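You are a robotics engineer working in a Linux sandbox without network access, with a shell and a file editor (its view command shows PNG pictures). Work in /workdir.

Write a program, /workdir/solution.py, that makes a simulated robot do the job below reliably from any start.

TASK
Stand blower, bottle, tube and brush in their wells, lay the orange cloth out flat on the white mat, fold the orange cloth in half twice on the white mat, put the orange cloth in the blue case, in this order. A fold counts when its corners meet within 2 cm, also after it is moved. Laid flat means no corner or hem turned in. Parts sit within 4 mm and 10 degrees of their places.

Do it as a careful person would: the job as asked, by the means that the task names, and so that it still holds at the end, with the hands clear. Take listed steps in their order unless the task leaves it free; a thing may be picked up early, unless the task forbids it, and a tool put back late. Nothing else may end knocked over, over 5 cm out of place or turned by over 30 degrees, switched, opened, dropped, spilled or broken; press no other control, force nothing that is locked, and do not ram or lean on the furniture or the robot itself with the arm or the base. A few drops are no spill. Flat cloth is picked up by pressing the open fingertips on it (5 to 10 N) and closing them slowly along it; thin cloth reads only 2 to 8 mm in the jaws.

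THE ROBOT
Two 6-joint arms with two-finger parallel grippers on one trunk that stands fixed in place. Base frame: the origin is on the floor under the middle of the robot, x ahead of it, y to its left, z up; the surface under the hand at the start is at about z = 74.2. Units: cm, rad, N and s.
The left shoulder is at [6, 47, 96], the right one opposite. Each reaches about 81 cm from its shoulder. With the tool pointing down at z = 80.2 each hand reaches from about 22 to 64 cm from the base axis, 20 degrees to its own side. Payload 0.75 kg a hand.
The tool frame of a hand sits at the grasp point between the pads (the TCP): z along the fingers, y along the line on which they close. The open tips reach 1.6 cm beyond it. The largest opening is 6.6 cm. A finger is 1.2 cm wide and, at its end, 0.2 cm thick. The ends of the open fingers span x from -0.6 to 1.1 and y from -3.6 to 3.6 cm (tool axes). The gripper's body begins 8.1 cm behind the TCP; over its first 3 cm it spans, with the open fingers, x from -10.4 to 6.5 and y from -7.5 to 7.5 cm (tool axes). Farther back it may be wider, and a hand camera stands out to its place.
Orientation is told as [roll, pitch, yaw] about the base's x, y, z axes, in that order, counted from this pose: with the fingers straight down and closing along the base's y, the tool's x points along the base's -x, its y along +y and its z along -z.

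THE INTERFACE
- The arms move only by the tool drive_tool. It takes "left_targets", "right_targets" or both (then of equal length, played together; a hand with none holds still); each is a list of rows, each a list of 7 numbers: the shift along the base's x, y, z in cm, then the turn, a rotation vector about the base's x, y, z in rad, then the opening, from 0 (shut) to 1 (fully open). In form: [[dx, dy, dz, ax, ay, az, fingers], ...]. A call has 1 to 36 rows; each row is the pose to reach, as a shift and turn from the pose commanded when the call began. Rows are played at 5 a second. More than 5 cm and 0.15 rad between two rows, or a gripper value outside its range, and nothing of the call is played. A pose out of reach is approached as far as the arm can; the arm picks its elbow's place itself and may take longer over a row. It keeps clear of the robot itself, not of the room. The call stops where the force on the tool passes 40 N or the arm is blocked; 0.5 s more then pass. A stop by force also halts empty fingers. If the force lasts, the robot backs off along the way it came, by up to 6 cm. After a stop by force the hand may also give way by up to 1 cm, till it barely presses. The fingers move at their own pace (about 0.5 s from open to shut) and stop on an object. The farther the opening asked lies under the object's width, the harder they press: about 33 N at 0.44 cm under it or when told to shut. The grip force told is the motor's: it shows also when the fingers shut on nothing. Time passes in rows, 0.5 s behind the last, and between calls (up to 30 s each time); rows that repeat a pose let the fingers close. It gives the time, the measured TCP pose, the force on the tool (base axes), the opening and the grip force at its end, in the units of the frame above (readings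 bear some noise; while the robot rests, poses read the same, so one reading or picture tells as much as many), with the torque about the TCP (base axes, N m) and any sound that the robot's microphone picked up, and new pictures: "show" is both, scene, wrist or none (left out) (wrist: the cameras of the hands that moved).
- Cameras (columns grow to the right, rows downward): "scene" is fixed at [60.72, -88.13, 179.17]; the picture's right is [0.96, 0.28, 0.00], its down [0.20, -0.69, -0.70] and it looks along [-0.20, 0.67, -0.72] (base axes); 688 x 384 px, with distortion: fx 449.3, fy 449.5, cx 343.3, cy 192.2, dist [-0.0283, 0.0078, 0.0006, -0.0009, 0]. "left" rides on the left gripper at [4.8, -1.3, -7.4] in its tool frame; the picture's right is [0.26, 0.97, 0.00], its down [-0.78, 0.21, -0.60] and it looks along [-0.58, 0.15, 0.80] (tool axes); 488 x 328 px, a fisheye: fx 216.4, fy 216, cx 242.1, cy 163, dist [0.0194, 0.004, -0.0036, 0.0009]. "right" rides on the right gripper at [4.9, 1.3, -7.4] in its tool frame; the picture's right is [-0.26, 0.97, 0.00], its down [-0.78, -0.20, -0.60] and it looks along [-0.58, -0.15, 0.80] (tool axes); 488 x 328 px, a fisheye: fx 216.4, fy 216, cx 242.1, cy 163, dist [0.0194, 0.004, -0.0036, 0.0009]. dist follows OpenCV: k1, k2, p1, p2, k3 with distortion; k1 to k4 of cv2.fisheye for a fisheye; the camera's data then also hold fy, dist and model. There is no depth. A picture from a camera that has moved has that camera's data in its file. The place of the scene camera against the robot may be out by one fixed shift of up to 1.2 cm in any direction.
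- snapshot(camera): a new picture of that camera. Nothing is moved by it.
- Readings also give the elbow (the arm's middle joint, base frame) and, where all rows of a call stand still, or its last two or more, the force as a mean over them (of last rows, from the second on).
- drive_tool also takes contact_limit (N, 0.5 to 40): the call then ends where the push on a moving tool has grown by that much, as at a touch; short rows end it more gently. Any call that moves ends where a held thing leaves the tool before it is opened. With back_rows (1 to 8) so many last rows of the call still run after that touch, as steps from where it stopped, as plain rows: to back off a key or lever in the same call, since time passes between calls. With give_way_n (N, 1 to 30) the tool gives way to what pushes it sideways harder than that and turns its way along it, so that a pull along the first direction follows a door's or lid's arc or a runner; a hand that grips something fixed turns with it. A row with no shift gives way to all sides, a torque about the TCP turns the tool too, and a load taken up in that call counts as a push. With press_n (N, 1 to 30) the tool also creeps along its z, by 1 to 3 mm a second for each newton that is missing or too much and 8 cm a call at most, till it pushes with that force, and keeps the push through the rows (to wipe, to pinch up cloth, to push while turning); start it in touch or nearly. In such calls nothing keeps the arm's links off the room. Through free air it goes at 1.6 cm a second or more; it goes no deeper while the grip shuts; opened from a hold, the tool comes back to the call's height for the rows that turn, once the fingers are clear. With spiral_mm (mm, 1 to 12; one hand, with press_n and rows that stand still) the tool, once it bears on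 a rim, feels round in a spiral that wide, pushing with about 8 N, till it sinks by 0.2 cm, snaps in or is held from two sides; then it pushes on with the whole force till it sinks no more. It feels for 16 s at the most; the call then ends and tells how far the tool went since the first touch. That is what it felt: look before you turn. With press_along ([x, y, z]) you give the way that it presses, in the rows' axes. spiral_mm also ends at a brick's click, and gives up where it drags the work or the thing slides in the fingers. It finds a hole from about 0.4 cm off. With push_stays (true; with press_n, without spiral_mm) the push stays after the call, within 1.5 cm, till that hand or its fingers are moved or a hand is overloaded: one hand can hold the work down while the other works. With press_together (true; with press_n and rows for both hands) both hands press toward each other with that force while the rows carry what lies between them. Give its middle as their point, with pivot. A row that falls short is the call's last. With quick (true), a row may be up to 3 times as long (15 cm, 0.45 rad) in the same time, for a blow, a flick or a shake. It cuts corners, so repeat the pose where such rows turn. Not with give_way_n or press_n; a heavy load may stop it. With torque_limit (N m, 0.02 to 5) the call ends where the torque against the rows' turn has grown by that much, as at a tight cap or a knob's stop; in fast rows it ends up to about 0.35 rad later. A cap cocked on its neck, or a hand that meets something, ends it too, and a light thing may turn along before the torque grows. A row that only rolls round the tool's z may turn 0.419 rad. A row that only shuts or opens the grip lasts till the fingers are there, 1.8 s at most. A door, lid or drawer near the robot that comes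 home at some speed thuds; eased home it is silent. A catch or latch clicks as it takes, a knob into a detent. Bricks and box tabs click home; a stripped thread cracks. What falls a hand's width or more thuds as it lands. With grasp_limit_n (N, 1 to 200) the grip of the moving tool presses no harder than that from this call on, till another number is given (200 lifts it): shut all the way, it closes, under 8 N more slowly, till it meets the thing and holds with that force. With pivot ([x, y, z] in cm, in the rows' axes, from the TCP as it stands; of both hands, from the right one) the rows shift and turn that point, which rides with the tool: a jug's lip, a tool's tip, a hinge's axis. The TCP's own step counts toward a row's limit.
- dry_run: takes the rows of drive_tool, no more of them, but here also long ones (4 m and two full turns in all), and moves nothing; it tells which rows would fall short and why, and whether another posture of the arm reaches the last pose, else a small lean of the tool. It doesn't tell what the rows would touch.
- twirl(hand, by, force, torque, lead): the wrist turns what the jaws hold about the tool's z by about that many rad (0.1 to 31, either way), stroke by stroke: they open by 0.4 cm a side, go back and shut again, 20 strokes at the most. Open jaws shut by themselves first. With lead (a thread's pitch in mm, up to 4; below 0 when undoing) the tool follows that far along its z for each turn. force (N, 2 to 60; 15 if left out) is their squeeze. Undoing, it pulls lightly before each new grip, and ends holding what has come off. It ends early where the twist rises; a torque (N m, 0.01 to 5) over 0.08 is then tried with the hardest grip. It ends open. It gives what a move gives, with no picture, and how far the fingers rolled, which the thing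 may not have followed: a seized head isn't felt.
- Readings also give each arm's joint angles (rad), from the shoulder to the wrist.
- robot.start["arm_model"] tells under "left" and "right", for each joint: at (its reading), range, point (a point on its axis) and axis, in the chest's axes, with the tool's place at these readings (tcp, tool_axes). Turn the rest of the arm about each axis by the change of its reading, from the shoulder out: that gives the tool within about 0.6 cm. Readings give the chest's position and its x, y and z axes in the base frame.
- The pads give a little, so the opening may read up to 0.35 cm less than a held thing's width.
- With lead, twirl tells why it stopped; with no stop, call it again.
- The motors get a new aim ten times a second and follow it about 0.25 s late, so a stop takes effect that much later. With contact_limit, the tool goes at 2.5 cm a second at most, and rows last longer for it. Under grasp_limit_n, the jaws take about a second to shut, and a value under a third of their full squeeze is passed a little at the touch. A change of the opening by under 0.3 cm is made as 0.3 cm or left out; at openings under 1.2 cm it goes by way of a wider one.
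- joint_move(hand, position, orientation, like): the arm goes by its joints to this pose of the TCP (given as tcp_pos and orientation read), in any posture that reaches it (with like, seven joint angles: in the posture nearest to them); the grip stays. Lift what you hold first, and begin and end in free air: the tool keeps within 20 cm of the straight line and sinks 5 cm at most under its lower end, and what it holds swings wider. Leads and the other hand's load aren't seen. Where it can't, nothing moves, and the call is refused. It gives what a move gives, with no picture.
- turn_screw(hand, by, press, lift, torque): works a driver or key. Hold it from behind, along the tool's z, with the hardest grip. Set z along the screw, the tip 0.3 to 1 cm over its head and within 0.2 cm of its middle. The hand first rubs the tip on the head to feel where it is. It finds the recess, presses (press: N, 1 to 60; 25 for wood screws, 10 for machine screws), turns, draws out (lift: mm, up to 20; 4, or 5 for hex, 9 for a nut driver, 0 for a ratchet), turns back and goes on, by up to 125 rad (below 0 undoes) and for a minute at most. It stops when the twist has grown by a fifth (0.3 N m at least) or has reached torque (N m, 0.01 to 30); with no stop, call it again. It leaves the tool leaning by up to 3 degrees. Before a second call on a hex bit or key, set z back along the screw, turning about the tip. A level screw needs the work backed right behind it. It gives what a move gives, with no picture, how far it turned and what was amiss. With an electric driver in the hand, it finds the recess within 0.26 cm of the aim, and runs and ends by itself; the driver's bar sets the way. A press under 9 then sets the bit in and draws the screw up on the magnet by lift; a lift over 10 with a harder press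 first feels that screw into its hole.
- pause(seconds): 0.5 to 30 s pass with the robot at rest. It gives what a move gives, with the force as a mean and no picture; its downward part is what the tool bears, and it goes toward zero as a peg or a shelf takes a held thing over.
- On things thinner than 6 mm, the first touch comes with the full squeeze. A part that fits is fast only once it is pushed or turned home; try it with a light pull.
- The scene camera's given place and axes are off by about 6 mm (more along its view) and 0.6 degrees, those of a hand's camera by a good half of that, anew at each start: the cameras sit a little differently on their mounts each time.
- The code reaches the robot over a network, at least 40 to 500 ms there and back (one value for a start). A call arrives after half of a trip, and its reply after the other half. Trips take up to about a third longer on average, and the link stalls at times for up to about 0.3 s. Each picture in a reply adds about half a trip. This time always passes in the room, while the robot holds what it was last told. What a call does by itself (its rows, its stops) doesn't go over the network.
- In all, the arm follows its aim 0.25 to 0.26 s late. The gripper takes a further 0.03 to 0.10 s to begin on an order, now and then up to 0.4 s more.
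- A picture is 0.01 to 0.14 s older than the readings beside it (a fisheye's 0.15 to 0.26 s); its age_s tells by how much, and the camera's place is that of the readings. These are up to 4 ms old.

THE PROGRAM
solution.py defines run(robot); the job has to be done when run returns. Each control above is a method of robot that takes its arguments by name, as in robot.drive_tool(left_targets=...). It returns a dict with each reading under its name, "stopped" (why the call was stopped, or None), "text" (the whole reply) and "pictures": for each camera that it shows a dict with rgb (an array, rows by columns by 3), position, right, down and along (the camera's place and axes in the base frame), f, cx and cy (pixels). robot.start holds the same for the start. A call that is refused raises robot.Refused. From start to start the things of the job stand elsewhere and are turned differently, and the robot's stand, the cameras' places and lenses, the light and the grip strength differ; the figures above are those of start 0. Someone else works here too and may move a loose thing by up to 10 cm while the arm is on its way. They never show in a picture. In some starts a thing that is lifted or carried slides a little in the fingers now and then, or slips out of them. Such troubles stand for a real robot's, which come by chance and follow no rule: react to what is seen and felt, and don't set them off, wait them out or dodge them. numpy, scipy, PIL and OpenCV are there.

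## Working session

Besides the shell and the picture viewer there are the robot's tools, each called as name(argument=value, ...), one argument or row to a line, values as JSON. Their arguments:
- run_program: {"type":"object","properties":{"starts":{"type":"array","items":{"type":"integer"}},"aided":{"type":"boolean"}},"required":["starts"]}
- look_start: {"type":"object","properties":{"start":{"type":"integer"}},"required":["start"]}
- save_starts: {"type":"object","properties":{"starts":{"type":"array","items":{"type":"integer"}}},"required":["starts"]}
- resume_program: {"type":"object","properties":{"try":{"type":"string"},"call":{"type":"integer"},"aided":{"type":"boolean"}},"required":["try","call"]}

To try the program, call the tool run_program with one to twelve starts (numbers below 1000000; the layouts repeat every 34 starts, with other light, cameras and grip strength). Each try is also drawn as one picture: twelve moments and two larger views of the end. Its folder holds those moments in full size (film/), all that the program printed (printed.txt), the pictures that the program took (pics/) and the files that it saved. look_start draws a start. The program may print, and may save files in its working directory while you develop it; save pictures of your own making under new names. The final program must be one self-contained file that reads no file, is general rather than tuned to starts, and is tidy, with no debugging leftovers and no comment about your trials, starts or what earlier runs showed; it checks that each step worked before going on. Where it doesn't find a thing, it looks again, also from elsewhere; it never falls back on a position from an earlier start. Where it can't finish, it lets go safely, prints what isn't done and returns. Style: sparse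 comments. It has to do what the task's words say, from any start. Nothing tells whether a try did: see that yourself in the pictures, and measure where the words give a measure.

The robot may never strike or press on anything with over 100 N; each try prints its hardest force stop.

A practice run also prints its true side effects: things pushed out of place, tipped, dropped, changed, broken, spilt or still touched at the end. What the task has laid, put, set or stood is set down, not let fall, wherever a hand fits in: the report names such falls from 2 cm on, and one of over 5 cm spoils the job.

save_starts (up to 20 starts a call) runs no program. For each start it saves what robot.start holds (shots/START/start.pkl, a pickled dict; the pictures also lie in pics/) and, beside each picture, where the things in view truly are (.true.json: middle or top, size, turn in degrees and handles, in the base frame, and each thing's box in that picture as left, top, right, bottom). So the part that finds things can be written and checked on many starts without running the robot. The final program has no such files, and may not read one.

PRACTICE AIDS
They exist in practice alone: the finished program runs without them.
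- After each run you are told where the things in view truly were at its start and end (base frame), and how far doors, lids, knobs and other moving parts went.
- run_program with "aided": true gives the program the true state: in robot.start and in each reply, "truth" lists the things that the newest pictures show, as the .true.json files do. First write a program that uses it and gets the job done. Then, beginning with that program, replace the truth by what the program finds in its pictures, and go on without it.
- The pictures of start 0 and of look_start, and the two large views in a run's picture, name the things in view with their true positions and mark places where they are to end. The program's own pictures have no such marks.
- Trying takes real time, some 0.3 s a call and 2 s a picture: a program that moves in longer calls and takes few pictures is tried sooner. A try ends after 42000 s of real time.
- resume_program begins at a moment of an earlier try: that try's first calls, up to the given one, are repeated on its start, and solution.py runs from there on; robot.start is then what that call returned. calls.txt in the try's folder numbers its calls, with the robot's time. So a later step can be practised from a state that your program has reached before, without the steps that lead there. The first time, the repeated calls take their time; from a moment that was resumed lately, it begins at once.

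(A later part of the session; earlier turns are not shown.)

```bash
cd /workdir && sed -n 76,80p src/a_core.py; sed -n 300,455p src/a_core.py; sed -n 525,672p src/a_core.py
```

```text
def attitude(yaw, tilt=0.0, roll=0.0):
    """Fingers down, swung by tilt towards the bearing yaw, then rolled about their own axis."""
    return rot(UP * yaw) @ rot([0, -tilt, 0]) @ rot(UP * roll) @ TOOL_DOWN


            a, b = np.multiply(a, [1, side, 1]), np.multiply(b, [1, side, 1])
            points += [a + (b - a) * t for t in steps]
            tangents += [(b - a) * sense * side] * len(steps)
    return np.array(points), np.array(tangents)


# ---------------------------------------------------------------- one arm

class Arm:
    """Kinematics, calibration and motion of one arm. Poses are true TCP poses unless named nominal."""

    # joint zeros, base shift, base tilt, link lengths, camera shift, camera turn, tool shift
    PRIOR = np.r_[0.04, 0.015, 0.015, [0.04] * 3, 2.0, 2.0, 0.6, [0.01] * 2, [0.2] * 2, [0.5] * 3, [0.006] * 3, [0.05] * 3]
    FRICTION = np.array([2.0, 19.5, 5.5, 2.0, 3.5, 1.0]) / 1000

    def __init__(self, rig, name):
        self.rig, self.name = rig, name
        self.side = 1 if name == "left" else -1
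        start = rig.reading
        model = start["arm_model"][name]
        chest, axes = np.array(start["chest position"]), orthonormal(np.array(start["chest axes"]).T)
        self.q0 = np.array(model["at"])[JOINTS]
        self.limits = np.array(model["range"])[JOINTS]
        self.points = chest + np.array(model["point"])[JOINTS] @ axes.T
        self.axes = unit(np.array(model["axis"])[JOINTS]) @ axes.T
        self.p0, self.R0 = chest + axes @ model["tcp"], axes @ orthonormal(np.array(model["tool_axes"]).T)
        self.shoulder = self.points[1]
        self.errors = np.zeros(len(self.PRIOR))
        self.play = np.zeros(6)
        self.grip = 1.0
        self.white = np.ones(3)
        self.hidden = None
        self.mount = None
        self.sightings = []
        self.finger_edges = None

    # -- model

    @property
    def q(self):
        return np.array(self.rig.reading[self.name + "_joint angles"])[JOINTS]

    @property
    def opening(self):
        return self.rig.reading[self.name + "_opening"]

    @property
    def pose(self):
        return self.forward(self.q)[:2]

    @property
    def tip(self):
        p, R = self.pose
        return p + R @ TIP

    @property
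    def closing(self):
        return bearing(self.pose[1][:, 1])

    @property
    def slope(self):
        return self.pose[1][2, 1]

    @property
    def force(self):
        return np.array(self.rig.reading[self.name + "_contact_force"])

    def forward(self, q, errors=None):
        """TCP, tool axes, and the points and axes of the joints."""
        e = self.errors if errors is None else errors
        R = rot([e[9], e[10], 0])
        t = self.shoulder - R @ self.shoulder + e[6:9]
        points, axes = np.empty((6, 3)), np.empty((6, 3))
        for i in range(6):
            if i in (2, 3):
                t = t + R @ unit(self.points[i] - self.points[i - 1]) * e[9 + i]
            points[i], axes[i] = R @ self.points[i] + t, R @ self.axes[i]
            R = R @ rot(self.axes[i] * (q[i] + e[i] - self.q0[i]))
            t = points[i] - R @ self.points[i]
        return R @ (self.p0 + self.R0 @ e[19:22]) + t, R @ self.R0, points, axes

    def nominal(self, q):
        return self.forward(q, np.zeros_like(self.errors))[:2]

    def inverse(self, p, R, q=None, slack=False):
        """Joint readings for a pose, well inside the joints' ranges, or None; with slack, near enough will do."""
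        if q is None:
            yaw = bearing(p - 20 * R[:, 2] - self.shoulder)
            roll = rotvec(attitude(yaw).T @ R)[2]
            q = np.array([-self.side * yaw, 0.3, 1.3, 0, 1.2, roll * np.sign(self.axes[5] @ self.R0[:, 2])])
        low, high = self.limits[:, 0] + 0.08, self.limits[:, 1] - 0.08
        low[2] = 0.3 if slack else 0.45
        for _ in range(25):
            now, turn, points, axes = self.forward(q)
            miss = np.r_[p - now, 20 * rotvec(R @ turn.T)]
            if np.abs(miss).max() < 0.005:
                return q
            J = np.vstack([np.cross(axes, now - points).T, 20 * axes.T])
            step = np.linalg.solve(J.T @ J + 0.05 * np.eye(6), J.T @ miss)
            q = np.clip(q + step * min(1, 0.5 / np.abs(step).max()), low, high)
        return q if slack and np.abs(miss).max() < 1.5 else None

    def leaning(self, tip, closing, leans):
        """The first of these leans (level vectors, rad) that leaves the arm an easy reach, else the best."""
        tilts = norm(leans)[:, None]
        along = unit(leans) * np.sin(tilts) - UP * np.cos(tilts)
        wrist = tip - HAND_LENGTH * along - self.shoulder - self.errors[6:9]
        reach = norm(wrist) + 0.25 * np.maximum(0.0, -wrist[:, 2])
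        best = np.argmin(np.maximum(reach, EASY_REACH))
        z = along[best]
        y = unit(np.cross(z, heading(closing + np.pi / 2)))
        R = np.array([np.cross(y, z), y, z]).T
        return (tip - R @ TIP, R), reach[best]

    def hand(self, tip, closing, lean=np.zeros(3)):
        """A pose with the fingertips at tip and tool y along the bearing closing, leaning out as far as the reach needs."""
        outward = heading(bearing(tip - self.shoulder))
        return self.leaning(tip, closing, lean + np.outer(np.linspace(0, 1.3, 200), outward))[0]

    def radial_hand(self, tip):
        return self.hand(tip, bearing(tip - self.shoulder) + np.pi / 2)

    def level_hand(self, tip, closing, lean=np.zeros(3)):
        """As hand, but with both fingertips at one height; None where no such pose reaches."""
        across = heading(closing + np.pi / 2)
        outward = across * np.sign(across @ (tip - self.shoulder))
        pose, reach = self.leaning(tip, closing, np.outer(np.arange(lean @ outward, 0.76, 0.02), outward))
        return pose if reach < EASY_REACH + 0.8 else None

    def on_lower_finger(self, point, yaw, pitch, opening, roll=0.0):
        """A pose tilted towards the bearing yaw, with one finger over the other and the lower one's tip at this point."""
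        R = attitude(yaw, pitch, self.side * (roll - np.pi / 2))
        return point - R @ (TIP - [0, self.side * opening / 2, 0]), R

    def on_rear_finger(self, point, closing, lean, opening, way):
        """As hand, for the tip of the finger that is the hindmost along this way."""
        tip = point + opening / 2 * way
        for _ in range(3):
            R = self.hand(tip, closing, lean)[1]
            tip = point + opening / 2 * R[:, 1] * np.sign(R[:, 1] @ way)
        return tip - R @ TIP, R

    def reach(self, pose):
        """How far the wrist lies from the shoulder."""
        p, R = pose
        return norm(p + R @ TIP - HAND_LENGTH * R[:, 2] - self.shoulder - self.errors[6:9])

    def raised(self, pose, height):
        """The pose lifted, and drawn in as far as the reach needs."""
        p, R = pose[0] + max(height, 0) * UP, pose[1]
        return p - max(0, self.reach((p, R)) - EASY_REACH) * heading(bearing(p - self.shoulder)), R

    def reaches(self, *poses):
        """Whether these poses keep the elbow and the wrist bent."""
        return all(self.reach(pose) < EASY_REACH + 0.8 and (q := self.inverse(*pose)) is not None and q[4] > 0.17 for pose in poses)

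        return miss if sum(len(s[1][0]) for s in self.sightings) > 150 else np.inf

    # -- motion

    def lead(self, q, play):
        """How far the joints must be told past q to get there against sag and friction."""
        _, _, points, _ = self.forward(q)
        arm = norm((0.45 * points[2] + 0.55 * points[5] - self.shoulder)[:2])
        return q + self.FRICTION * play - np.array([0, 0.0006 * arm, 0, 0, 0, 0])

    def sweep(self, start, end, shares):
        """Poses on the way between two, swung about the shoulder and with the wrist kept off its stop."""
        ends = []
        for p, R in (start, end):
            yaw = bearing(p - self.shoulder)
            R = rot(-UP * yaw) @ R
            lean = unit(np.cross(R[:, 2], UP)) * np.arccos(np.clip(-R[2, 2], -1, 1))
            ends.append(np.r_[yaw, norm((p - self.shoulder)[:2]), p[2], lean, rotvec(rot(-lean) @ R @ TOOL_DOWN)[2]])
        change = ends[1] - ends[0]
        if abs(wrap(change[-1])) < 0.6:
            change[-1] = wrap(change[-1])
        return [(at_height(self.shoulder + x[1] * heading(x[0]), x[2]), rot(UP * x[0]) @ rot(x[3:6]) @ attitude(x[6]))
                for x in ends[0] + np.outer(shares, change)]

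    def passes(self, start, end):
        return self.reaches(*self.sweep(start, end, np.linspace(0.1, 0.9, 9)))

    def rows(self, poses, grips, pace=1):
        """Rows of drive_tool that take the true tool through these poses, with the joints and their play at the end."""
        q, play = self.q, self.play
        p0, R0 = self.nominal(self.lead(q, play))
        rows, last = [], np.zeros(6)
        for (p, R), grip in zip(poses, grips):
            ahead = self.inverse(p, R, q, slack=True)
            if ahead is None:
                raise OutOfReach(f"the {self.name} hand cannot reach {np.round(p)}")
            play = np.clip(play + (ahead - q) / np.maximum(0.15 * self.FRICTION, 0.001), -1, 1)
            q = ahead
            p, R = self.nominal(self.lead(q, play))
            step = np.r_[p - p0, rotvec(R @ R0.T)] - last
            last = last + step / max(1, norm(step[:3]) / (4.9 * pace), norm(step[3:]) / (0.145 * pace))
            rows.append([*map(float, last), float(grip)])
        return rows, q, play


class Rig:
    """The robot: both arms, their cameras and the scene camera."""

    def __init__(self, robot):
        self.robot = robot
        self.reading = robot.start
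        self.left, self.right = Arm(self, "left"), Arm(self, "right")
        self.arms = self.left, self.right
        self.scene_pose = None
        self.scene_white = np.ones(3)

    def call(self, tool, **arguments):
        try:
            reply = getattr(self.robot, tool)(**arguments)
        except self.robot.Refused as refusal:
            raise Trouble(f"{tool} was refused: {refusal}") from refusal
        self.reading = {**self.reading, **reply}
        return reply

    def look(self, arm):
        return arm.view({**self.reading, **self.call("snapshot", camera=arm.name)})

    def scene(self, reply=None):
        view = View((reply or self.call("snapshot", camera="scene"))["pictures"]["scene"])
        view.white = self.scene_white
        return view.placed(*self.scene_pose) if self.scene_pose else view

    def follow(self, paths, grips=None, rest=1, **options):
        """Plays equally long lists of poses, one for each arm; gives the reason for a stop, if any."""
        grips = grips or {}
        paths = {arm: list(path) + [path[-1]] * rest for arm, path in paths.items()}
        count = len(next(iter(paths.values())))
        openings = {arm: np.r_[np.linspace(arm.grip, grips.get(arm, arm.grip), count - rest + 1)[1:],
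                               [grips.get(arm, arm.grip)] * rest] for arm in paths}
        for arm, path in paths.items():
            if count > 36:
                arm.rows(path, openings[arm])
        for part in np.array_split(np.arange(count), -(-count // 36)):
            before = {arm: arm.q for arm in paths}
            plans = {arm: arm.rows([path[i] for i in part], openings[arm][part], 3 if options.get("quick") else 1)
                     for arm, path in paths.items()}
            reply = self.call("drive_tool", **{arm.name + "_targets": plan[0] for arm, plan in plans.items()}, **options)
            for arm, (_, q, play) in plans.items():
                # a joint that has not moved has only taken up play
                taken_up = np.clip(play + (q - arm.q) / arm.FRICTION, -1, 1)
                arm.play = play if reply["stopped"] else np.where(np.abs(arm.q - before[arm]) > 0.005, play, taken_up)
                arm.grip = openings[arm][part[-1]]
            if reply["stopped"]:
                return reply["stopped"]
        return None

    def move(self, routes, grips=None, step=2.5, rest=1, **options):
        """Sweeps each arm through its list of poses, all in step."""
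        def rows_for(arm, leg):
            poses = arm.sweep(*routes[arm][leg:leg + 2], np.linspace(0, 1, 7))
            return 6 * max(max(norm(b[0] - a[0]) / step, norm(rotvec(b[1] @ a[1].T)) / min(0.1, 0.06 * step))
                           for a, b in zip(poses, poses[1:]))

        routes = {arm: [arm.pose] + list(route) for arm, route in routes.items()}
        paths = {arm: [] for arm in routes}
        for leg in range(len(next(iter(routes.values()))) - 1):
            shares = np.linspace(0, 1, int(max(rows_for(arm, leg) for arm in routes)) + 2)[1:]
            for arm, route in routes.items():
                paths[arm] += arm.sweep(*route[leg:leg + 2], shares)
        return self.follow(paths, grips, rest, **options)

    def trace(self, routes, grips=None, step=2.0, rest=1, leans=None, **options):
        """Moves the fingertips through lists of (point, bearing of closing), all in step."""
        nodes, leans = {}, {**dict.fromkeys(routes, np.zeros(3)), **(leans or {})}
        for arm, route in routes.items():
            closing = route[0][1] + wrap(arm.closing - route[0][1])
            nodes[arm] = np.array([[*arm.tip, closing]] + [[*point, angle] for point, angle in route])
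        misfit = {arm: rotvec(arm.pose[1] @ arm.hand(n[0, :3], n[0, 3], leans[arm])[1].T) for arm, n in nodes.items()}
        rows = np.max([np.maximum(norm(np.diff(n[:, :3], axis=0)) / step, np.abs(np.diff(n[:, 3])) / 0.09)
                       for n in nodes.values()], axis=0)
        rows[0] = max(rows[0], max(norm(m) for m in misfit.values()) / 0.08, 1)
        marks = np.r_[0, np.cumsum(rows)]
        times = np.linspace(0, marks[-1], int(marks[-1]) + 2)[1:]
        paths = {arm: [] for arm in routes}
        for arm, n in nodes.items():
            for time in times:
                node = np.array([np.interp(time, marks, column) for column in n.T])
                R = rot(misfit[arm] * max(0, 1 - time / marks[1])) @ arm.hand(node[:3], node[3], leans[arm])[1]
                paths[arm].append((node[:3] - R @ TIP, R))
        return self.follow(paths, grips, rest, **options)

    def go(self, arm, *poses, grip=None, **options):
        return self.move({arm: poses}, None if grip is None else {arm: grip}, **options)

    def lower(self, arm, pose, heights, **options):
        """Comes down towards a pose in stages, each of which corrects what friction left of the last."""
        for height in heights:
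            if self.go(arm, (pose[0] + height * UP, pose[1]), step=0.8, **options):
                return False
        return True

    def fingers(self, grips, rows=2, **options):
        """Sets the openings and leaves the arms as they are."""
        targets = {arm.name + "_targets": [[0.0] * 6 + [float(g)] for g in np.r_[np.linspace(arm.grip, grip, rows + 1)[1:], grip]]
                   for arm, grip in grips.items()}
        for arm, grip in grips.items():
            arm.grip = grip
        return self.call("drive_tool", **targets, **options)
```

```bash
cd /workdir && cat f2log.py | head -40; python3 f2log.py 246; python3 steps.py 246 | cut -c1-700
```

```text
import sys,glob,re,numpy as np
for d in sorted(sum([glob.glob(f'runs/{a}*') for a in sys.argv[1:]],[])):
    L=open(d+'/log.txt').read().split('\n')
    for i,l in enumerate(L):
        if l.startswith('STEP second_fold'):
            P=lambda s:np.array([[float(x) for x in m.split()] for m in re.findall(r'\d:\(([^)]*)\)',s)])
            j=max(k for k in range(i) if L[k].startswith('STEP first_fold')) if any(x.startswith('STEP first_fold') for x in L[:i]) else i
            h=P(L[i-1]); f=P(L[j-1]); o=np.lexsort((h[:,2],h[:,0]>0)) # near low, near top, far low, far top
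            out=f"{d[-3:]} {re.search(r'CALL .(\d+)',L[i-2])[1]} flat z{f[o,2]} half n{(h[o[1]]-h[o[0]]).round(1)} f{(h[o[3]]-h[o[2]]).round(1)}"
            for m in L[i+1:]:
                if m.startswith('STEP'): break
                if m.startswith('  HELD'): out+=' held '+' '.join(m.split()[-2:])
                if m.startswith('  FOLDED'): q=P(m); q=q[o[[3,1,0]]]-q[o[2]]; out+=' Q '+''.join(str(x.round(1)) for x in q)+' '+re.search(r'max \S+',m)[0]
                if m.startswith('LOST'): out+=' LOST'
            print(re.sub(r'\[ +','[',re.sub(r' +',' ',out)))
121 645 flat z[0.1 1.7 0.1 1.1] half n[0.5 -0.3 0.8] f[-0.3 -0.9 0.8] held 0.71 0.27 Q [-0.2 -0.7 0.3][-0.1 0.8 -0.1][-1. 1.4 -0.1] max 2.3
124 473 flat z[0.9 0.5 0.1 0.1] half n[-1.9 1.3 0.9] f[-1.2 0.2 0.3] held 0.46 0.28 Q [-0.9 0.3 0.1][0.8 -0.3 0. ][-1.1 -0.5 1.9] max 2.7
125 673 flat z[1.3 0.1 0.3 0.1] half n[0. -0.3 0.6] f[0.4 -0.1 0.1] held 0.57 0.25 Q [0.1 -0.1 -0.1][0.4 -0.5 0.6][-1.4 -0.3 2.2] max 2.8
126 607 flat z[0.1 0.1 0.8 0.7] half n[0.4 0. 0.1] f[0. -0.5 1.2] held 0.68 0.25 Q [0.1 -0.5 1. ][0.7 -0.1 1.2][-0.6 0.6 1.5] max 1.7
127 597 flat z[0.1 0.7 0.1 0.1] half n[-0.6 0. 0.5] f[-1.1 0.1 0.2] held 1.51 0.23 Q [-1.2 0.1 0.2][1.1 -0.9 0.5][-0.4 -0.7 1.2] max 2.5
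127 870 flat z[0.1 0.4 1.1 0.2] half n[0.1 0.1 0.3] f[0.8 1.4 0.2] held 0.62 0.23 Q [1.1 1.4 0.3][1.5 1.6 0.4][0.6 1.6 0.8] max 2.2
129 530 flat z[0.4 0.4 0.9 0.4] half n[0.5 0.3 0.5] f[0.3 -0.1 0.6] held 0.41 0.3 LOST
129 716 flat z[1. 0.1 0.1 0.2] half n[0.3 0.3 0.2] f[-0.8 0. 0.2] held 1.15 0.24 LOST
129 889 flat z[0.2 1.1 0.1 0.1] half n[0.5 0. 1.3] f[-0.3 0.1 0. ] held 1.0 0.24 LOST
130 513 flat z[0.9 0.4 0.1 0.1] half n[0.3 0.2 0.5] f[0.2 0.3 0.2] held 0.36 0.25 Q [0.2 0.2 0.2][0.4 -0.4 0.3][0.1 -0.7 0.6] max 1.0
130 816 flat z[0.1 0.5 0.3 0.2] half n[-0.2 -0.2 0.2] f[-0.7 0.2 0.8] held 0.85 0.25 Q [-0.5 0.1 0.3][0.7 -1. 1.2][-1. -0.5 1. ] max 1.9
131 450 flat z[0.1 0.2 0.1 0.2] half n[0.4 0.1 0.2] f[0.5 0. 0.2] held 0.47 0.24 Q [0.7 0.1 0.2][1. 0.1 0.3][0.7 -0.1 0.5] max 1.0
246_start121 0:185/.22S!not come 1:192/.24S!reach 2:510/.61S 3:444/.52S 4:452/.53S 5:657/.78S 6:745/.88S 7:759/.9S 8:797/.94m 9:797/.94m 10:813/.95m 11:783/.91m 12:745/.86S 13:711/.84S [STOP 499 stopped in row 4 (right hand): ] 14:634/.75S 15:779/.91m 16:792/.93m 17:803/.95m 18:824/.97m 19:817/.96 square_up 20:835/.98 F1 21:427/.49 Cr 22:422/.51 turn 23:408/.48 slide 24:413/.5 F2=2.3 25:225/.27S 26:295/.37S 27:407/.5S 28:451/.55S 29:462/.55S 30:833/.98m 31:832/.97m 32:831/.97 F1 33:426/.5 Cr 34:423/.49 turn 35:415/.5 slide [FAILED Traceback (most recent call last)]
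246_start122 0:167/.2S!not come 1:186/.23S!not come 2:191/.23S 3:306/.37S 4:395/.48S 5:597/.71S 6:792/.93m 7:804/.94m 8:824/.96m 9:832/.97m 10:843/.98m 11:843/.98 F1 12:426/.5S 13:410/.49S 14:368/.44S 15:371/.46S 16:425/.5S 17:438/.53S 18:432/.52S 19:382/.46S 20:422/.51S 21:401/.49S 22:398/.49S 23:383/.46S 24:421/.51S 25:385/.47S 26:329/.41S 27:335/.4S 28:360/.43S 29:344/.42S 30:752/.88S 31:738/.86S 32:657/.78S 33:294/.37S 34:303/.38S 35:290/.37S!not come [FAILED Traceback (most recent call last)]
246_start123 0:178/.2S 1:347/.43S 2:498/.57S 3:591/.69S!not come 4:588/.69S 5:735/.86S 6:791/.92m 7:803/.92m 8:814/.95m 9:835/.98m 10:787/.92m 11:826/.96S 12:764/.89S 13:756/.88S!reach 14:335/.41S 15:467/.56S 16:457/.54S 17:563/.66S!reach 18:394/.48S 19:733/.86S 20:699/.82S 21:784/.91m 22:834/.98m 23:850/.98m 24:840/.98m 25:841/.97 F1 26:426/.5 Cr 27:434/.51 turn 28:425/.51 turn 29:414/.5S 30:379/.46S 31:372/.46S 32:345/.42S 33:287/.37S 34:324/.39S 35:368/.46S [FAILED Traceback (most recent call last)]
246_start124 0:186/.21S 1:425/.51S 2:503/.6S!not come 3:527/.62S!not come 4:548/.64S [STOP 359 stopped in row 5 (right hand): ] 5:569/.67S 6:818/.95m 7:823/.96m 8:841/.98 F1 9:431/.5 Cr 10:427/.51 turn 11:422/.5 slide 12:425/.5 F2=2.7 13:217/.27 ST=2.5 [DONE 1134.3 [541]]
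246_start125 0:184/.22S 1:440/.52S 2:635/.74S 3:550/.66S 4:801/.92m 5:796/.94m 6:814/.94S 7:785/.92 square_up 8:843/.98m 9:845/.98m 10:842/.97m 11:837/.96m 12:843/.98m 13:827/.97 square_up 14:843/.98 turn_over 15:708/.81S 16:635/.74S 17:579/.7S 18:798/.93 square_up 19:836/.98m 20:841/.98m 21:854/.99 F1 22:423/.5 Cr 23:428/.5 turn 24:425/.51 slide 25:428/.51 F2=2.8 26:216/.26 ST=3.2 [DONE 1395.0 [742]]
246_start126 0:234/.27S 1:441/.53S 2:436/.53S 3:441/.52S 4:425/.51S 5:649/.77S 6:752/.88S 7:729/.85S 8:765/.9S 9:760/.88S 10:729/.85S 11:828/.97m 12:845/.99m 13:845/.99 F1 14:422/.49 Cr 15:424/.53 turn 16:422/.51 turn 17:416/.5 slide 18:421/.5 F2=1.7 19:217/.27 slide 20:218/.26 ST=1.5 [DONE 1236.5 [690]]
246_start127 0:170/.21S!not come 1:169/.2S!reach 2:299/.37S!not come 3:302/.38S [STOP 340 stopped in row 5 (right hand): ] 4:272/.35S 5:383/.48S!reach 6:293/.37S 7:355/.45S 8:746/.87S 9:787/.94m 10:814/.95m 11:822/.96m 12:822/.96m 13:840/.97 F1 [STOP 554 stopped in row 5 (left hand): t] 14:429/.5 Cr 15:426/.52 turn 16:420/.5 slide 17:426/.5 F2=2.5 18:220/.26S 19:283/.35S 20:583/.69S 21:564/.67S 22:782/.91S 23:777/.91 square_up 24:842/.98m 25:845/.99m 26:827/.96m 27:817/.94m 28:818/.95m 29:835/.96m 30:828/.97 F1 31:426/.49 Cr 32:425/.5 turn 33:419/.5 slide 34:427/.51 F2=2.2 35:216/.26 slide [FAILED Traceback (most recent call last)]
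246_start128 [STOP 52 stopped in row 4 (left hand): th]!LOST the [FAILED ~~~~^^^^^^]
246_start129 [STOP 264 stopped in row 3 (right hand): ] [STOP 278 stopped in row 3 (right hand): ] 0:194/.23S 1:340/.42S 2:387/.46S 3:820/.95m 4:823/.97m 5:836/.97m 6:846/.98 F1 7:433/.5 Cr 8:424/.52 turn 9:426/.51 slide 10:424/.51 F2 [STOP 551 stopped in row 9 (left hand): t]!slipped [STOP 552 stopped in row 5 (left hand): t] 11:348/.43S 12:367/.44S 13:320/.4S 14:719/.85S 15:808/.96m 16:826/.94m 17:831/.97 F1 18:424/.51 Cr 19:426/.51 turn 20:418/.5 slide 21:416/.5 F2 [STOP 737 stopped in row 9 (left hand): t]!slipped 22:360/.44S 23:678/.81S 24:711/.83S 25:809/.94m 26:830/.97m 27:845/.98m 28:840/.99 F1 29:429/.5 Cr 30:423/.5 turn 31:420/.51 slide 32:424/.5 F2 [STOP 910 stopped in row 9 (left
246_start130 0:164/.2S 1:400/.48S 2:493/.58S 3:314/.37S 4:309/.4S 5:823/.96m 6:822/.95m 7:834/.97m 8:833/.97 F1 9:428/.5 Cr 10:422/.49 turn 11:419/.5 slide 12:423/.51 turn 13:407/.48 slide 14:416/.5 F2=1.0 15:213/.26 ST=0.9 16:224/.26S 17:114/.16S [STOP 612 stopped in row 26 (left hand): ]!slipped 18:179/.22S 19:271/.33S 20:653/.77S 21:616/.73S 22:808/.93m 23:833/.95 square_up 24:850/.99m 25:840/.97m 26:834/.97 F1 27:428/.5 Cr 28:424/.51 turn 29:419/.51 slide 30:425/.51 F2=1.9 31:210/.25 ST=2.3 [DONE 1680.5 [890]]
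246_start131 0:184/.21S 1:292/.37S 2:260/.34S 3:438/.54S 4:523/.63S 5:831/.98m 6:831/.98m 7:835/.97 F1 8:429/.51 Cr 9:424/.5 turn 10:420/.5 slide 11:422/.5 F2=1.0 12:218/.26 slide 13:218/.26 ST=1.0 [DONE 1046.0 [532]]
246_start154 [STOP 72 stopped in row 5 (right hand): t]!LOST the [FAILED ~~~~^^^^^^]
```

```bash
cd /workdir && grep -n "^def rel" -A12 dev.py; grep -n "^def tell" -A8 dev.py;  grep -n "^def near" -A10 dev.py; grep -n "^def wide" -A6 dev.py; grep -n "^def held_log" -A6 dev.py; grep -n "^def popq" -A6 dev.py; cat corner.py fold1.py flat.py; cat show.sh
```

```text
334:def rel(c,tag):
335-    if not truth(c,'cloth'): return log(tag,[(a.opening,c.reading[a.name+'_grasp_force']) for a in c.arms if a.opening<1.5])
336-    o=cc(c); m=o.mean(0); p=pairs(c)
337-    log(tag,'mid',m[:2],' '.join(f'{i}:({a:.1f} {b:.1f} {z:.1f})' for i,(a,b,z) in enumerate(np.c_[(o-m)[:,:2],o[:,2]-MAT_Z])),'pairs',p,[(a.opening,c.reading[a.name+'_grasp_force']) for a in c.arms if a.opening<1.5],'top',truth(c,'cloth')['top_z'])
338-def big(c,tag,arm):
339-    im=c.look(arm).rgb[10:260,100:400]; im=cv2.resize(im,None,fx=1.05,fy=1.05,interpolation=cv2.INTER_CUBIC); cv2.putText(im,tag,(5,20),0,.6,(0,0,255),2); SNAPS.append(im); sheet(SNAPS,'sheet.png',5,1)
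340-def snap(c,tag,*arms):
341-    v=c.scene(); t=truth(c,'cloth'); p=np.array(t['centre']) if t else c.cloth_at
342-    u=v.project(p).astype(int); im=cv2.copyMakeBorder(v.rgb,100,100,100,100,0)[u[1]+40:u[1]+150,u[0]+35:u[0]+165]
343-    im=cv2.resize(im,(315,262),interpolation=cv2.INTER_CUBIC); cv2.putText(im,f'{len(NOTES)} {tag}',(5,20),0,.6,(255,255,0),2); SNAPS.append(im); sheet(SNAPS,"sheet.png",5,1)
344-    for a in arms: big(c,tag,a)
345-def two(c,o,hem=2.0,fold=1.2,lean=.45,flip=0,end=1.0,press=9,back=.5,shift=0,low=2.0):
346-    nr,fr,fl,nl=q=o.quad(); L,R=c.arms
--
433:def relu(c,tag,u):
434-    if not truth(c,'cloth'): return
435-    o=cc(c); m=o.mean(0); v=np.cross(UP,u)
436-    log(f'{tag:8}',' '.join(f'{i}:({(p-m)@u:.1f} {(p-m)@v:.1f} {p[2]-MAT_Z:.1f})' for i,p in enumerate(o)),'max',round(float(pairs(c).max()),1),[a.opening for a in c.arms],'top',truth(c,'cloth')['top_z'])
437-def tell(c,tag):
438-    if not truth(c,'cloth'): return log(f'  {tag:8}',[a.opening for a in c.arms])
439-    o=c.mat.centre
440-    log(f'  {tag:8}',' '.join('%d:(%.1f %.1f %.1f)'%(i,*p) for i,p in enumerate(cc(c)-o)),'max',round(float(pairs(c).max()),1),[a.opening for a in c.arms],'R (%.1f %.1f %.1f)'%tuple(c.right.tip-o),'L (%.1f %.1f %.1f)'%tuple(c.left.tip-o),'top',truth(c,'cloth')['top_z'],(b:=truth(c,'blower')) and b['centre'][:2])
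441-def corner_note(c,view,grid,p):
442-    im=cv2.resize(np.nan_to_num(grid.draw(view,view.colours(),MAT_Z+.15)).clip(0,255).astype(np.uint8)[::-1,::-1],(210,210)); px=lambda q: tuple(int(x) for x in (210-grid.cell(q)*210/grid.shape[0])[::-1])
443-    cv2.circle(im,px(p),3,(0,0,255),-1); log('  corner',c.mat.local(p))
444-    for q in cc(c) if truth(c,'cloth') else []:
445-        if q[2]<MAT_Z+1: cv2.circle(im,px(q),4,(0,255,255),1)
437:def tell(c,tag):
438-    if not truth(c,'cloth'): return log(f'  {tag:8}',[a.opening for a in c.arms])
439-    o=c.mat.centre
440-    log(f'  {tag:8}',' '.join('%d:(%.1f %.1f %.1f)'%(i,*p) for i,p in enumerate(cc(c)-o)),'max',round(float(pairs(c).max()),1),[a.opening for a in c.arms],'R (%.1f %.1f %.1f)'%tuple(c.right.tip-o),'L (%.1f %.1f %.1f)'%tuple(c.left.tip-o),'top',truth(c,'cloth')['top_z'],(b:=truth(c,'blower')) and b['centre'][:2])
441-def corner_note(c,view,grid,p):
442-    im=cv2.resize(np.nan_to_num(grid.draw(view,view.colours(),MAT_Z+.15)).clip(0,255).astype(np.uint8)[::-1,::-1],(210,210)); px=lambda q: tuple(int(x) for x in (210-grid.cell(q)*210/grid.shape[0])[::-1])
443-    cv2.circle(im,px(p),3,(0,0,255),-1); log('  corner',c.mat.local(p))
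444-    for q in cc(c) if truth(c,'cloth') else []:
445-        if q[2]<MAT_Z+1: cv2.circle(im,px(q),4,(0,255,255),1)
450:def near(c,tag,a):
451-    v=c.look(a); x=145 if a.side>0 else 120
452-    im=cv2.resize(v.rgb[20:198,x:x+221][::-1,::-1],(260,210),interpolation=cv2.INTER_CUBIC); im=(255*(im/255.)**.7).astype(np.uint8); im=cv2.addWeighted(im,1.8,cv2.GaussianBlur(im,(0,0),6),-.8,0)
453-    cv2.putText(im,f'{a.name[0]} {tag} {v.opening}',(3,204),0,.45,(0,0,255),1); SNAPS.append(im); sheet(SNAPS,'sheet.png',6,1)
454-def staged(c,G,press,sq,marks=(.65,.35,0),rows=3,arms=None):
455-    for m in marks:
456-        for _ in range(2):
457-            R={}
458-            for a,g in G.items():
459-                gap=a.opening; to=m*g.width
460-                R[a]=[(s*(gap-to)/g.width*g.drift,(gap+s*(to-gap))/6.6) for s in np.r_[np.linspace(0,1,rows+1)[1:],1]]
405:def wide(c,tag,arm,n=6):
406-    im=c.look(arm).rgb[0:250,90:400]; im=cv2.resize(im,(260,210),interpolation=cv2.INTER_AREA); cv2.putText(im,tag,(3,14),0,.45,(0,0,255),1); SNAPS.append(im); sheet(SNAPS,'sheet.png',n,1)
407-def snap(c,tag,*arms):
408-    v=c.scene(); t=truth(c,'cloth'); p=np.array(t['centre']) if t else c.cloth_at
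409-    u=v.project(p).astype(int); im=cv2.copyMakeBorder(v.rgb,100,100,100,100,0)[u[1]+45:u[1]+150,u[0]+35:u[0]+165]
410-    im=cv2.resize(im,(260,210),interpolation=cv2.INTER_CUBIC); cv2.putText(im,f'{len(NOTES)} {tag}',(5,20),0,.6,(255,255,0),2); SNAPS.append(im); sheet(SNAPS,"sheet.png",6,1)
411-    for a in arms: wide(c,tag,a)
476:def held_log(c):
477-    if not truth(c,'cloth'): return
478-    L=c.left; o=cc(c); o=o[np.argsort(norm(o-L.tip))[:2]]; H=(o-L.tip)@L.pose[1]; log('  HELD',H.ravel(),'apart',norm(H[0]-H[1]),L.opening)
386:def popq():
387-    with open('/workdir/queue.json','r+') as f:
388-        fcntl.flock(f,fcntl.LOCK_EX); q=json.load(f); v=q.pop(0); f.seek(0); f.truncate(); json.dump(q,f)
389-    return v
390-def gather(c,arm,g,press,stop,rise,rows=5):
391-    c.touch_down({arm:g},press); o0=cc(c)
392-    sh=np.r_[np.linspace(0,1,rows+1)[1:],1]
def quad_of(c):
    o=cc(c); m=o.mean(0); return sorted(range(4),key=lambda i:wrap(bearing(o[i]-m)))
def run(robot):
    V.update(popq()); log('SEEN 0 VARIANT',V); e=Exp(robot,'/workdir/runs/%s/packed'%V['state'])
    def body(c):
        c.cloth_at=c.mat.centre; c.see_cloth(); ix=quad_of(c)
        for far,along_y,out,inset,width,drift in V['do']:
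            q=cc(c)[ix]; z0=q[:,2]-MAT_Z; q=at_height(q,MAT_Z); grips={}; m=q.mean(0); c.wary=False
            for arm,i in zip(c.arms,(2,1) if far else (3,0)):
                w,n=(unit(q[j]-q[i]) for j in ((3-i,i^1) if along_y else (i^1,3-i)))
                tip=q[i]+.3*z0[i]*unit(q[i]-m)
                gs=[Grip(tip+(out+width/2)*w+inset*n,bearing(w)+f,width,drift*width/2*w) for f in (0,np.pi)]
                grips[arm]=min([g for g in gs if c.can_take(arm,g)],key=lambda g:abs(c.twist(arm,g.point,g.closing)))
            c.hover(grips); who=[2,1] if far else [3,0]
            try:
                c.pinch(grips,squeeze=V.get('squeeze',15)); op=[a.opening for a in c.arms]
                r=[(cc(c)[ix][i]-a.tip)@np.array([unit(grips[a].drift),np.cross(UP,unit(grips[a].drift)),UP]).T for a,i in zip(c.arms,who)]
                for a in c.arms: near(c,'pinch',a)
                c.unpinch(grips)
            except Lost: op=r='missed'
            for a in c.arms: near(c,'after',a)
            log('T',(far,along_y,out,inset,width,drift),z0[who],'->',(cc(c)[ix][:,2]-MAT_Z)[who],op,r)
    record(e.c,robot,body)
def run(robot):
    V.update(popq()); log('SEEN 0 VARIANT',V); e=Exp(robot,'/workdir/runs/%s/packed'%V['state'])
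    def body(c):
        c.cloth_at=c.mat.centre; c.wary=False
        o=c.see_cloth(); rel(c,'T flat')
        for k in V.get('pre',[]): getattr(c,k)(o); o=c.see_cloth(); rel(c,'T '+k); log('T',o.area,o.sides(),*o.dents())
        c.first_fold(o); rel(c,'T half')
    record(e.c,robot,body)
def run(robot):
    V.update(popq()); log('SEEN 0 VARIANT',V); e=Exp(robot,'/workdir/runs/%s/packed'%V['state'])
    def body(c):
        c.cloth_at=c.mat.centre; c.wary=False
        for k in V['do']:
            o=c.see_cloth(); log('   shape',o.sides(),*o.dents(),'CALL',c.ncalls); tell(c,'true')
            if isinstance(k,int): V['side']=k; k='smooth'
            f=c.next_step(o,0)[0] if k=='auto' else getattr(c,k); log('STEP',f.__name__)
            if k=='auto' and f==c.first_fold: return
            try: f(o)
            except Lost as x: log('LOST',x); c.drop_safely()
        o=c.see_cloth(); log('   shape',o.sides(),*o.dents(),'CALL',c.ncalls); tell(c,'true')
    record(e.c,robot,body)
#!/bin/bash
cd /workdir; f=""
python3 -c "
from PIL import Image; Image.new('RGB',(8,8)).save('v/a.png')"
for r in "$@"; do d=$(ls -d runs/${r}*|head -1); echo == $d; grep -vE "^SEEN [1-9]|^SEEN 0 [0-9]|closing|pinched mid|STEP|shape|true mid|^ *[~^]+$" $d/log.txt | grep -E "${G:-.}" | sed -E 's/ own .*//; s/ top [0-9.]* .*$//' | cut -c1-190; [ -f $d/sheet.png ] && f="$f $d/sheet.png"; done
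[ -n "$f" ] && python3 mont.py 1 ${S:-1} $f
```

```bash
cd /workdir && cat > hlog.py <<'E'
import sys,glob,re,numpy as np
np.set_printoptions(suppress=True,precision=1)
P=lambda s:np.array([[float(x) for x in m.split()] for m in re.findall(r'\d:\(([^)]*)\)',s)])
for d in sorted(sum([glob.glob(f'runs/{a}*') for a in sys.argv[1:]],[])):
    L=open(d+'/log.txt').read().split('\n'); last=''; out=''; order=None
    for i,l in enumerate(L):
        if l.startswith('STEP'):
            if last in('first_fold','crease','turn','slide') and 'true mid' in L[i-1]:
                h=P(L[i-1]); D=np.linalg.norm(h[:,None]-h,axis=2)
                if D.max()>20:
                    if last=='first_fold' or order is None:
                        if out: print(out)
                        out=d[-3:]; k=1 if np.ptp(h[:,1])>20 else 0; order=np.lexsort((h[:,2],h[:,k]>0))
                    o=order; u=h[o[2]]+h[o[3]]-h[o[0]]-h[o[1]]; u[2]=0; u/=np.linalg.norm(u); R=np.array([u,np.cross([0,0,1],u),[0,0,1]])
                    out+=' | '+last[:2]+' %.1f %.1f %.1f'%tuple(R@(h[o[1]]-h[o[0]]))+' ; %.1f %.1f %.1f'%tuple(R@(h[o[3]]-h[o[2]]))
                    if last=='first_fold' or 'second' in l: out+=' len %.1f %.1f'%(D[o[0],o[2]],D[o[1],o[3]])
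            last=l.split()[1]
    if out: print(out)
E
python3 hlog.py 246 247 248 249 25; python3 - <<'E'
from PIL import Image
im=Image.open('/workdir/runs/246_start130/sheet.png'); print(im.size); im.save('/workdir/v/a.png')
E
```

```text
121 | fi 0.7 -0.0 1.3 ; -0.4 -0.3 1.1 len 29.4 28.3 | cr 0.3 -0.3 0.8 ; -0.6 -0.8 0.7 | tu 0.6 -0.2 0.8 ; -0.4 -1.1 0.9 | sl 0.5 -0.3 0.8 ; -0.3 -0.9 0.8 len 29.0 28.2
121 | fi 1.1 0.5 0.2 ; 0.1 -0.3 0.0 len 29.3 28.3 | cr 0.9 0.4 0.2 ; 0.2 -0.1 -0.1 | tu 0.2 0.3 0.7 ; 0.1 0.3 -0.2
122 | fi 0.2 0.7 0.2 ; -0.3 -0.6 1.8 len 29.6 29.1
123 | fi 2.2 -2.1 0.0 ; -0.4 0.7 0.3 len 30.2 27.7 | cr 2.2 -1.8 0.0 ; -0.9 0.5 0.6 | tu 2.1 -1.7 0.0 ; -0.7 0.3 0.7 | tu 1.8 -1.5 0.0 ; -0.7 0.3 0.7
124 | fi -1.8 1.8 0.6 ; -0.8 0.8 0.2 len 28.1 29.1 | cr -2.0 1.3 0.9 ; -1.2 0.6 0.4 | tu -1.9 1.4 0.8 ; -1.2 0.5 0.3 | sl -1.7 1.5 0.9 ; -1.2 0.3 0.3 len 28.0 28.6
125 | fi 2.8 -3.4 0.0 ; 0.0 0.7 0.0 len 29.5 26.8 | cr 3.0 -2.7 0.0 ; -0.5 0.5 -0.2 | tu 3.0 -2.7 0.0 ; -0.4 0.2 -0.1 | sl 0.0 0.3 -0.6 ; -0.4 0.1 -0.1 len 29.4 29.0
126 | fi 0.3 0.7 0.2 ; 0.0 -0.2 1.3 len 29.6 29.3 | cr 0.5 0.2 0.1 ; -0.1 -0.3 1.3 | tu 0.3 0.4 0.1 ; 0.1 -0.6 1.1 | tu 0.3 0.2 0.1 ; -0.0 -0.6 1.2 | sl 0.4 0.0 0.1 ; 0.0 -0.5 1.2 len 29.4 29.0
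127 | fi -0.8 0.5 0.4 ; -0.9 0.7 0.2 len 29.3 29.2 | cr -0.8 0.1 0.4 ; -1.0 0.5 0.3 | tu -0.7 0.2 0.4 ; -1.1 0.3 0.2 | sl -0.6 0.1 0.5 ; -1.1 0.2 0.2 len 29.3 28.8
127 | fi 0.4 0.8 0.7 ; 1.5 1.9 0.1 len 28.2 29.3 | cr -0.1 0.1 0.3 ; 1.0 1.7 0.3 | tu 0.2 0.1 0.3 ; 0.9 1.4 0.2 | sl 0.1 0.1 0.3 ; 0.9 1.3 0.2 len 28.3 29.1
129 | fi 0.5 0.1 0.5 ; 0.4 0.3 0.5 len 29.4 29.3 | cr 0.6 0.2 0.5 ; 0.3 0.1 0.6 | tu 0.5 0.0 0.5 ; 0.3 -0.0 0.6 | sl 0.5 0.2 0.5 ; 0.3 -0.1 0.6 len 29.4 29.1
129 | fi 0.0 0.4 0.2 ; -0.9 0.7 0.3 len 29.5 28.6 | cr 0.1 0.2 0.2 ; -1.0 0.5 0.2 | tu 0.2 0.4 0.2 ; -0.9 0.2 0.3 | sl 0.3 0.3 0.2 ; -0.8 0.1 0.2 len 29.4 28.3
129 | fi 0.3 -0.2 1.3 ; -0.0 -0.7 0.0 len 29.7 29.4 | cr 0.3 -0.2 1.3 ; -0.0 -0.3 -0.1 | tu 0.4 -0.1 1.3 ; -0.3 0.1 -0.1 | sl 0.5 -0.0 1.3 ; -0.3 0.1 0.0 len 29.8 29.1
130 | fi 0.9 0.8 0.2 ; 0.8 0.7 0.2 len 29.4 29.3 | cr 0.5 0.1 0.6 ; 0.2 0.4 0.2 | tu 0.4 0.1 0.7 ; 0.2 0.3 0.1 | sl 0.4 0.0 0.6 ; 0.1 0.2 0.2 | tu 0.3 0.1 0.5 ; 0.2 0.2 0.2 | sl 0.3 0.2 0.5 ; 0.2 0.3 0.2 len 29.0 28.9
130 | fi -0.1 0.4 0.3 ; -0.4 0.6 0.3 len 29.5 29.2 | cr -0.3 -0.2 0.1 ; -0.6 0.4 0.5 | tu -0.2 0.0 0.2 ; -0.7 0.2 0.8 | sl -0.2 -0.2 0.2 ; -0.7 0.2 0.8 len 29.3 28.9
131 | fi 0.8 0.8 0.2 ; 0.7 0.5 0.2 len 29.3 29.2 | cr 0.4 0.1 0.2 ; 0.4 0.1 0.2 | tu 0.3 0.1 0.3 ; 0.6 0.1 0.2 | sl 0.4 0.1 0.2 ; 0.5 -0.0 0.2 len 29.0 29.1
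(1560, 840)
```

View /workdir/v/a.png

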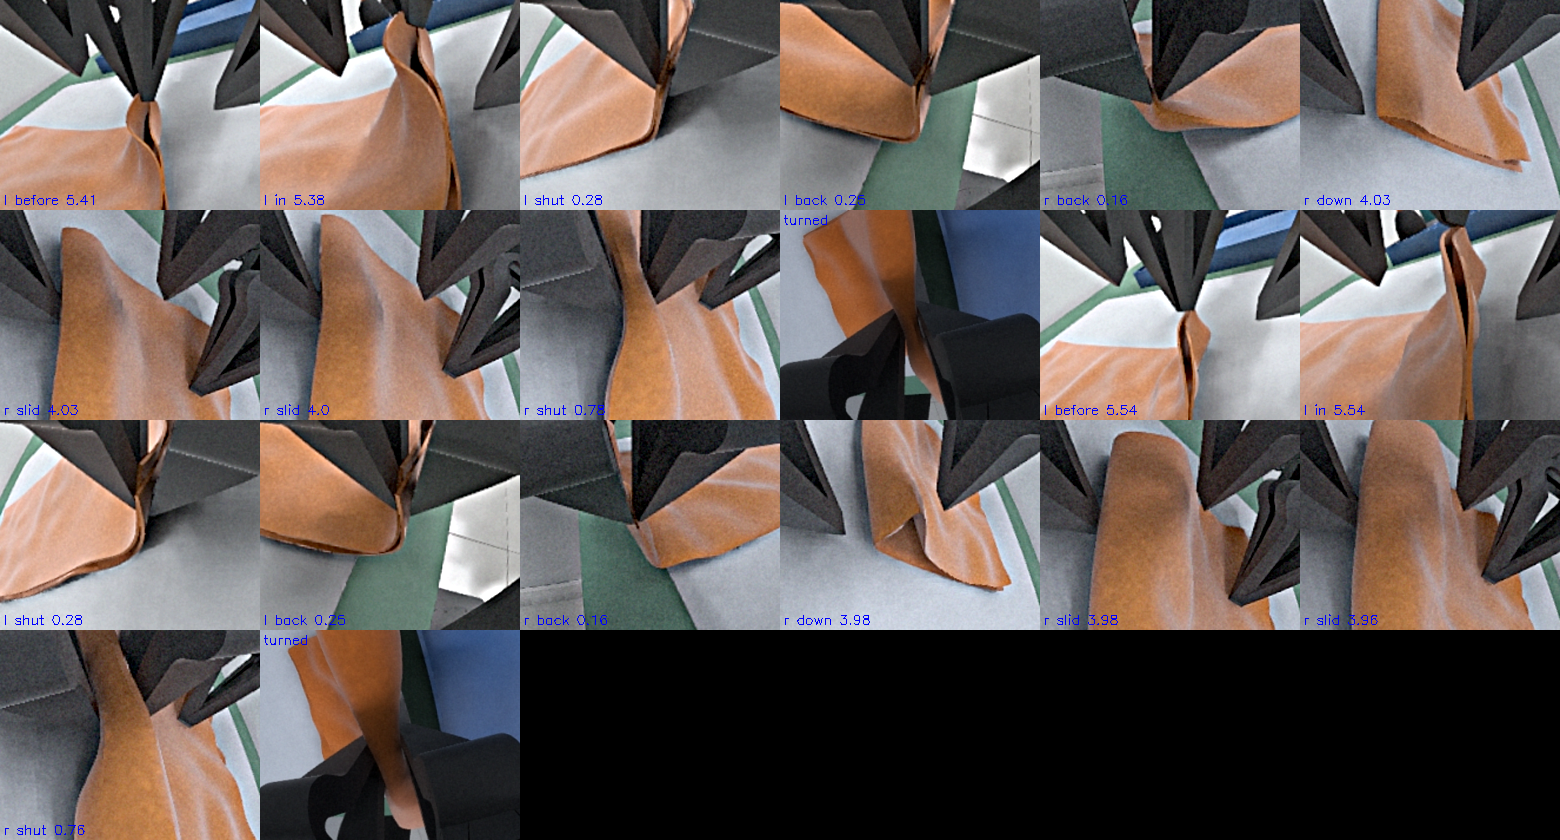

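```bash
cd /workdir && cat > t35.py <<'E'
from lib import *
import sys
from multiprocessing import Pool
def tip_in(v,corner,out):
    g=Grid(corner,4.5,0.06); m=ndimage.binary_opening(is_orange(g.draw(v,v.colours(),MAT_Z+.1)),iterations=2); xy=g.xy[m]
    r=xy@out[:2]; return at_height(xy[r>r.max()-.25].mean(0),MAT_Z+.1)
def one(f):
    n=load(f)
    if n['own'] is None or n['open']<.94: return []
    o=Outline(n['views'],n['centre']); rows=[]
    if not o.is_folded(0): return []
    for k,c in enumerate(o.quad()):
        out=unit(c-o.centre); t=n['own'][norm(n['own']-c).argmin()]
        A,B=o.views[:2]; a,b=tip_in(A,c,out),tip_in(B,c,out)
        da,db=[(c-v.p)[:2]/(v.p[2]-MAT_Z) for v in (A,B)]
        z=(a-b)[:2]@(da-db)/norm(da-db)**2
        z2=(a-b)[:2]@out[:2]/((da-db)@out[:2])
        rows.append((f,k,t[2]-MAT_Z,z,z2,o.dents()[0][k]))
    return rows
if __name__=='__main__':
    R=sum(Pool(8).map(one,sorted(glob.glob('runs/246*/note*.pkl'))),[])
    X=np.array([r[2:] for r in R]); print(len(X),np.corrcoef(X.T)[0])
    for lo,hi in ((0,.25),(.25,.5),(.5,.8),(.8,1.1),(1.1,3)):
        m=(X[:,0]>=lo)&(X[:,0]<hi); print(lo,hi,m.sum(),*[np.percentile(X[m,j],[0,10,50,90,100]) for j in (1,2,3)])
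E
nproc; time python3 t35.py
```

```text
2multiprocessing.pool.RemoteTraceback: 
"""
Traceback (most recent call last):
  File "/workdir/t35.py", line 14, in one
    A,B=o.views[:2]; a,b=tip_in(A,c,out),tip_in(B,c,out)
                                         ~~~~~~^^^^^^^^^
  File "/workdir/t35.py", line 6, in tip_in
    r=xy@out[:2]; return at_height(xy[r>r.max()-.25].mean(0),MAT_Z+.1)
                                        ~~~~~^^
ValueError: zero-size array to reduction operation maximum which has no identity
"""

The above exception was the direct cause of the following exception:

Traceback (most recent call last):
  File "/workdir/t35.py", line 21, in <module>
    R=sum(Pool(8).map(one,sorted(glob.glob('runs/246*/note*.pkl'))),[])
          ~~~~~~~~~~~^^^^^^^^^^^^^^^^^^^^^^^^^^^^^^^^^^^^^^^^^^^^^^
ValueError: zero-size array to reduction operation maximum which has no identity

real	0m5.458s
user	0m9.597s
sys	0m0.889s
```

```bash
cd /workdir && sed -i 's/    r=xy@out\[:2\]; return/    if not len(xy): return corner*np.nan\n    r=xy@out[:2]; return/; s/X=np.array(\[r\[2:\] for r in R\]);/X=np.array([r[2:] for r in R]); X=X[np.isfinite(X).all(1)];/; s/Pool(8)/Pool(2)/' t35.py && time python3 t35.py
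```

```text
174 [1.   0.76 0.35 0.33]
0 0.25 98 [-0.27 -0.14  0.04  0.25  0.71] [-2.93 -2.11 -0.31  0.05  0.61] [-0.    0.09  0.35  0.67  1.1 ]
0.25 0.5 29 [-0.18 -0.03  0.05  0.35  0.59] [-3.21 -2.5  -0.45  0.05  0.21] [-0.09  0.07  0.32  0.91  0.97]
0.5 0.8 8 [0.05 0.07 0.15 0.23 0.24] [-2.74 -2.58 -1.02  0.17  0.18] [0.03 0.06 0.37 0.46 0.48]
0.8 1.1 25 [-0.09  0.22  0.4   0.52  0.64] [-2.45 -0.42  0.43  0.64  0.77] [0.17 0.21 0.42 1.   1.18]
1.1 3 14 [0.44 0.58 0.97 1.12 1.47] [-2.01 -1.91  0.96  1.14  1.47] [0.44 0.49 0.7  0.93 1.09]
real	0m8.223s
user	0m13.757s
sys	0m0.939s
```

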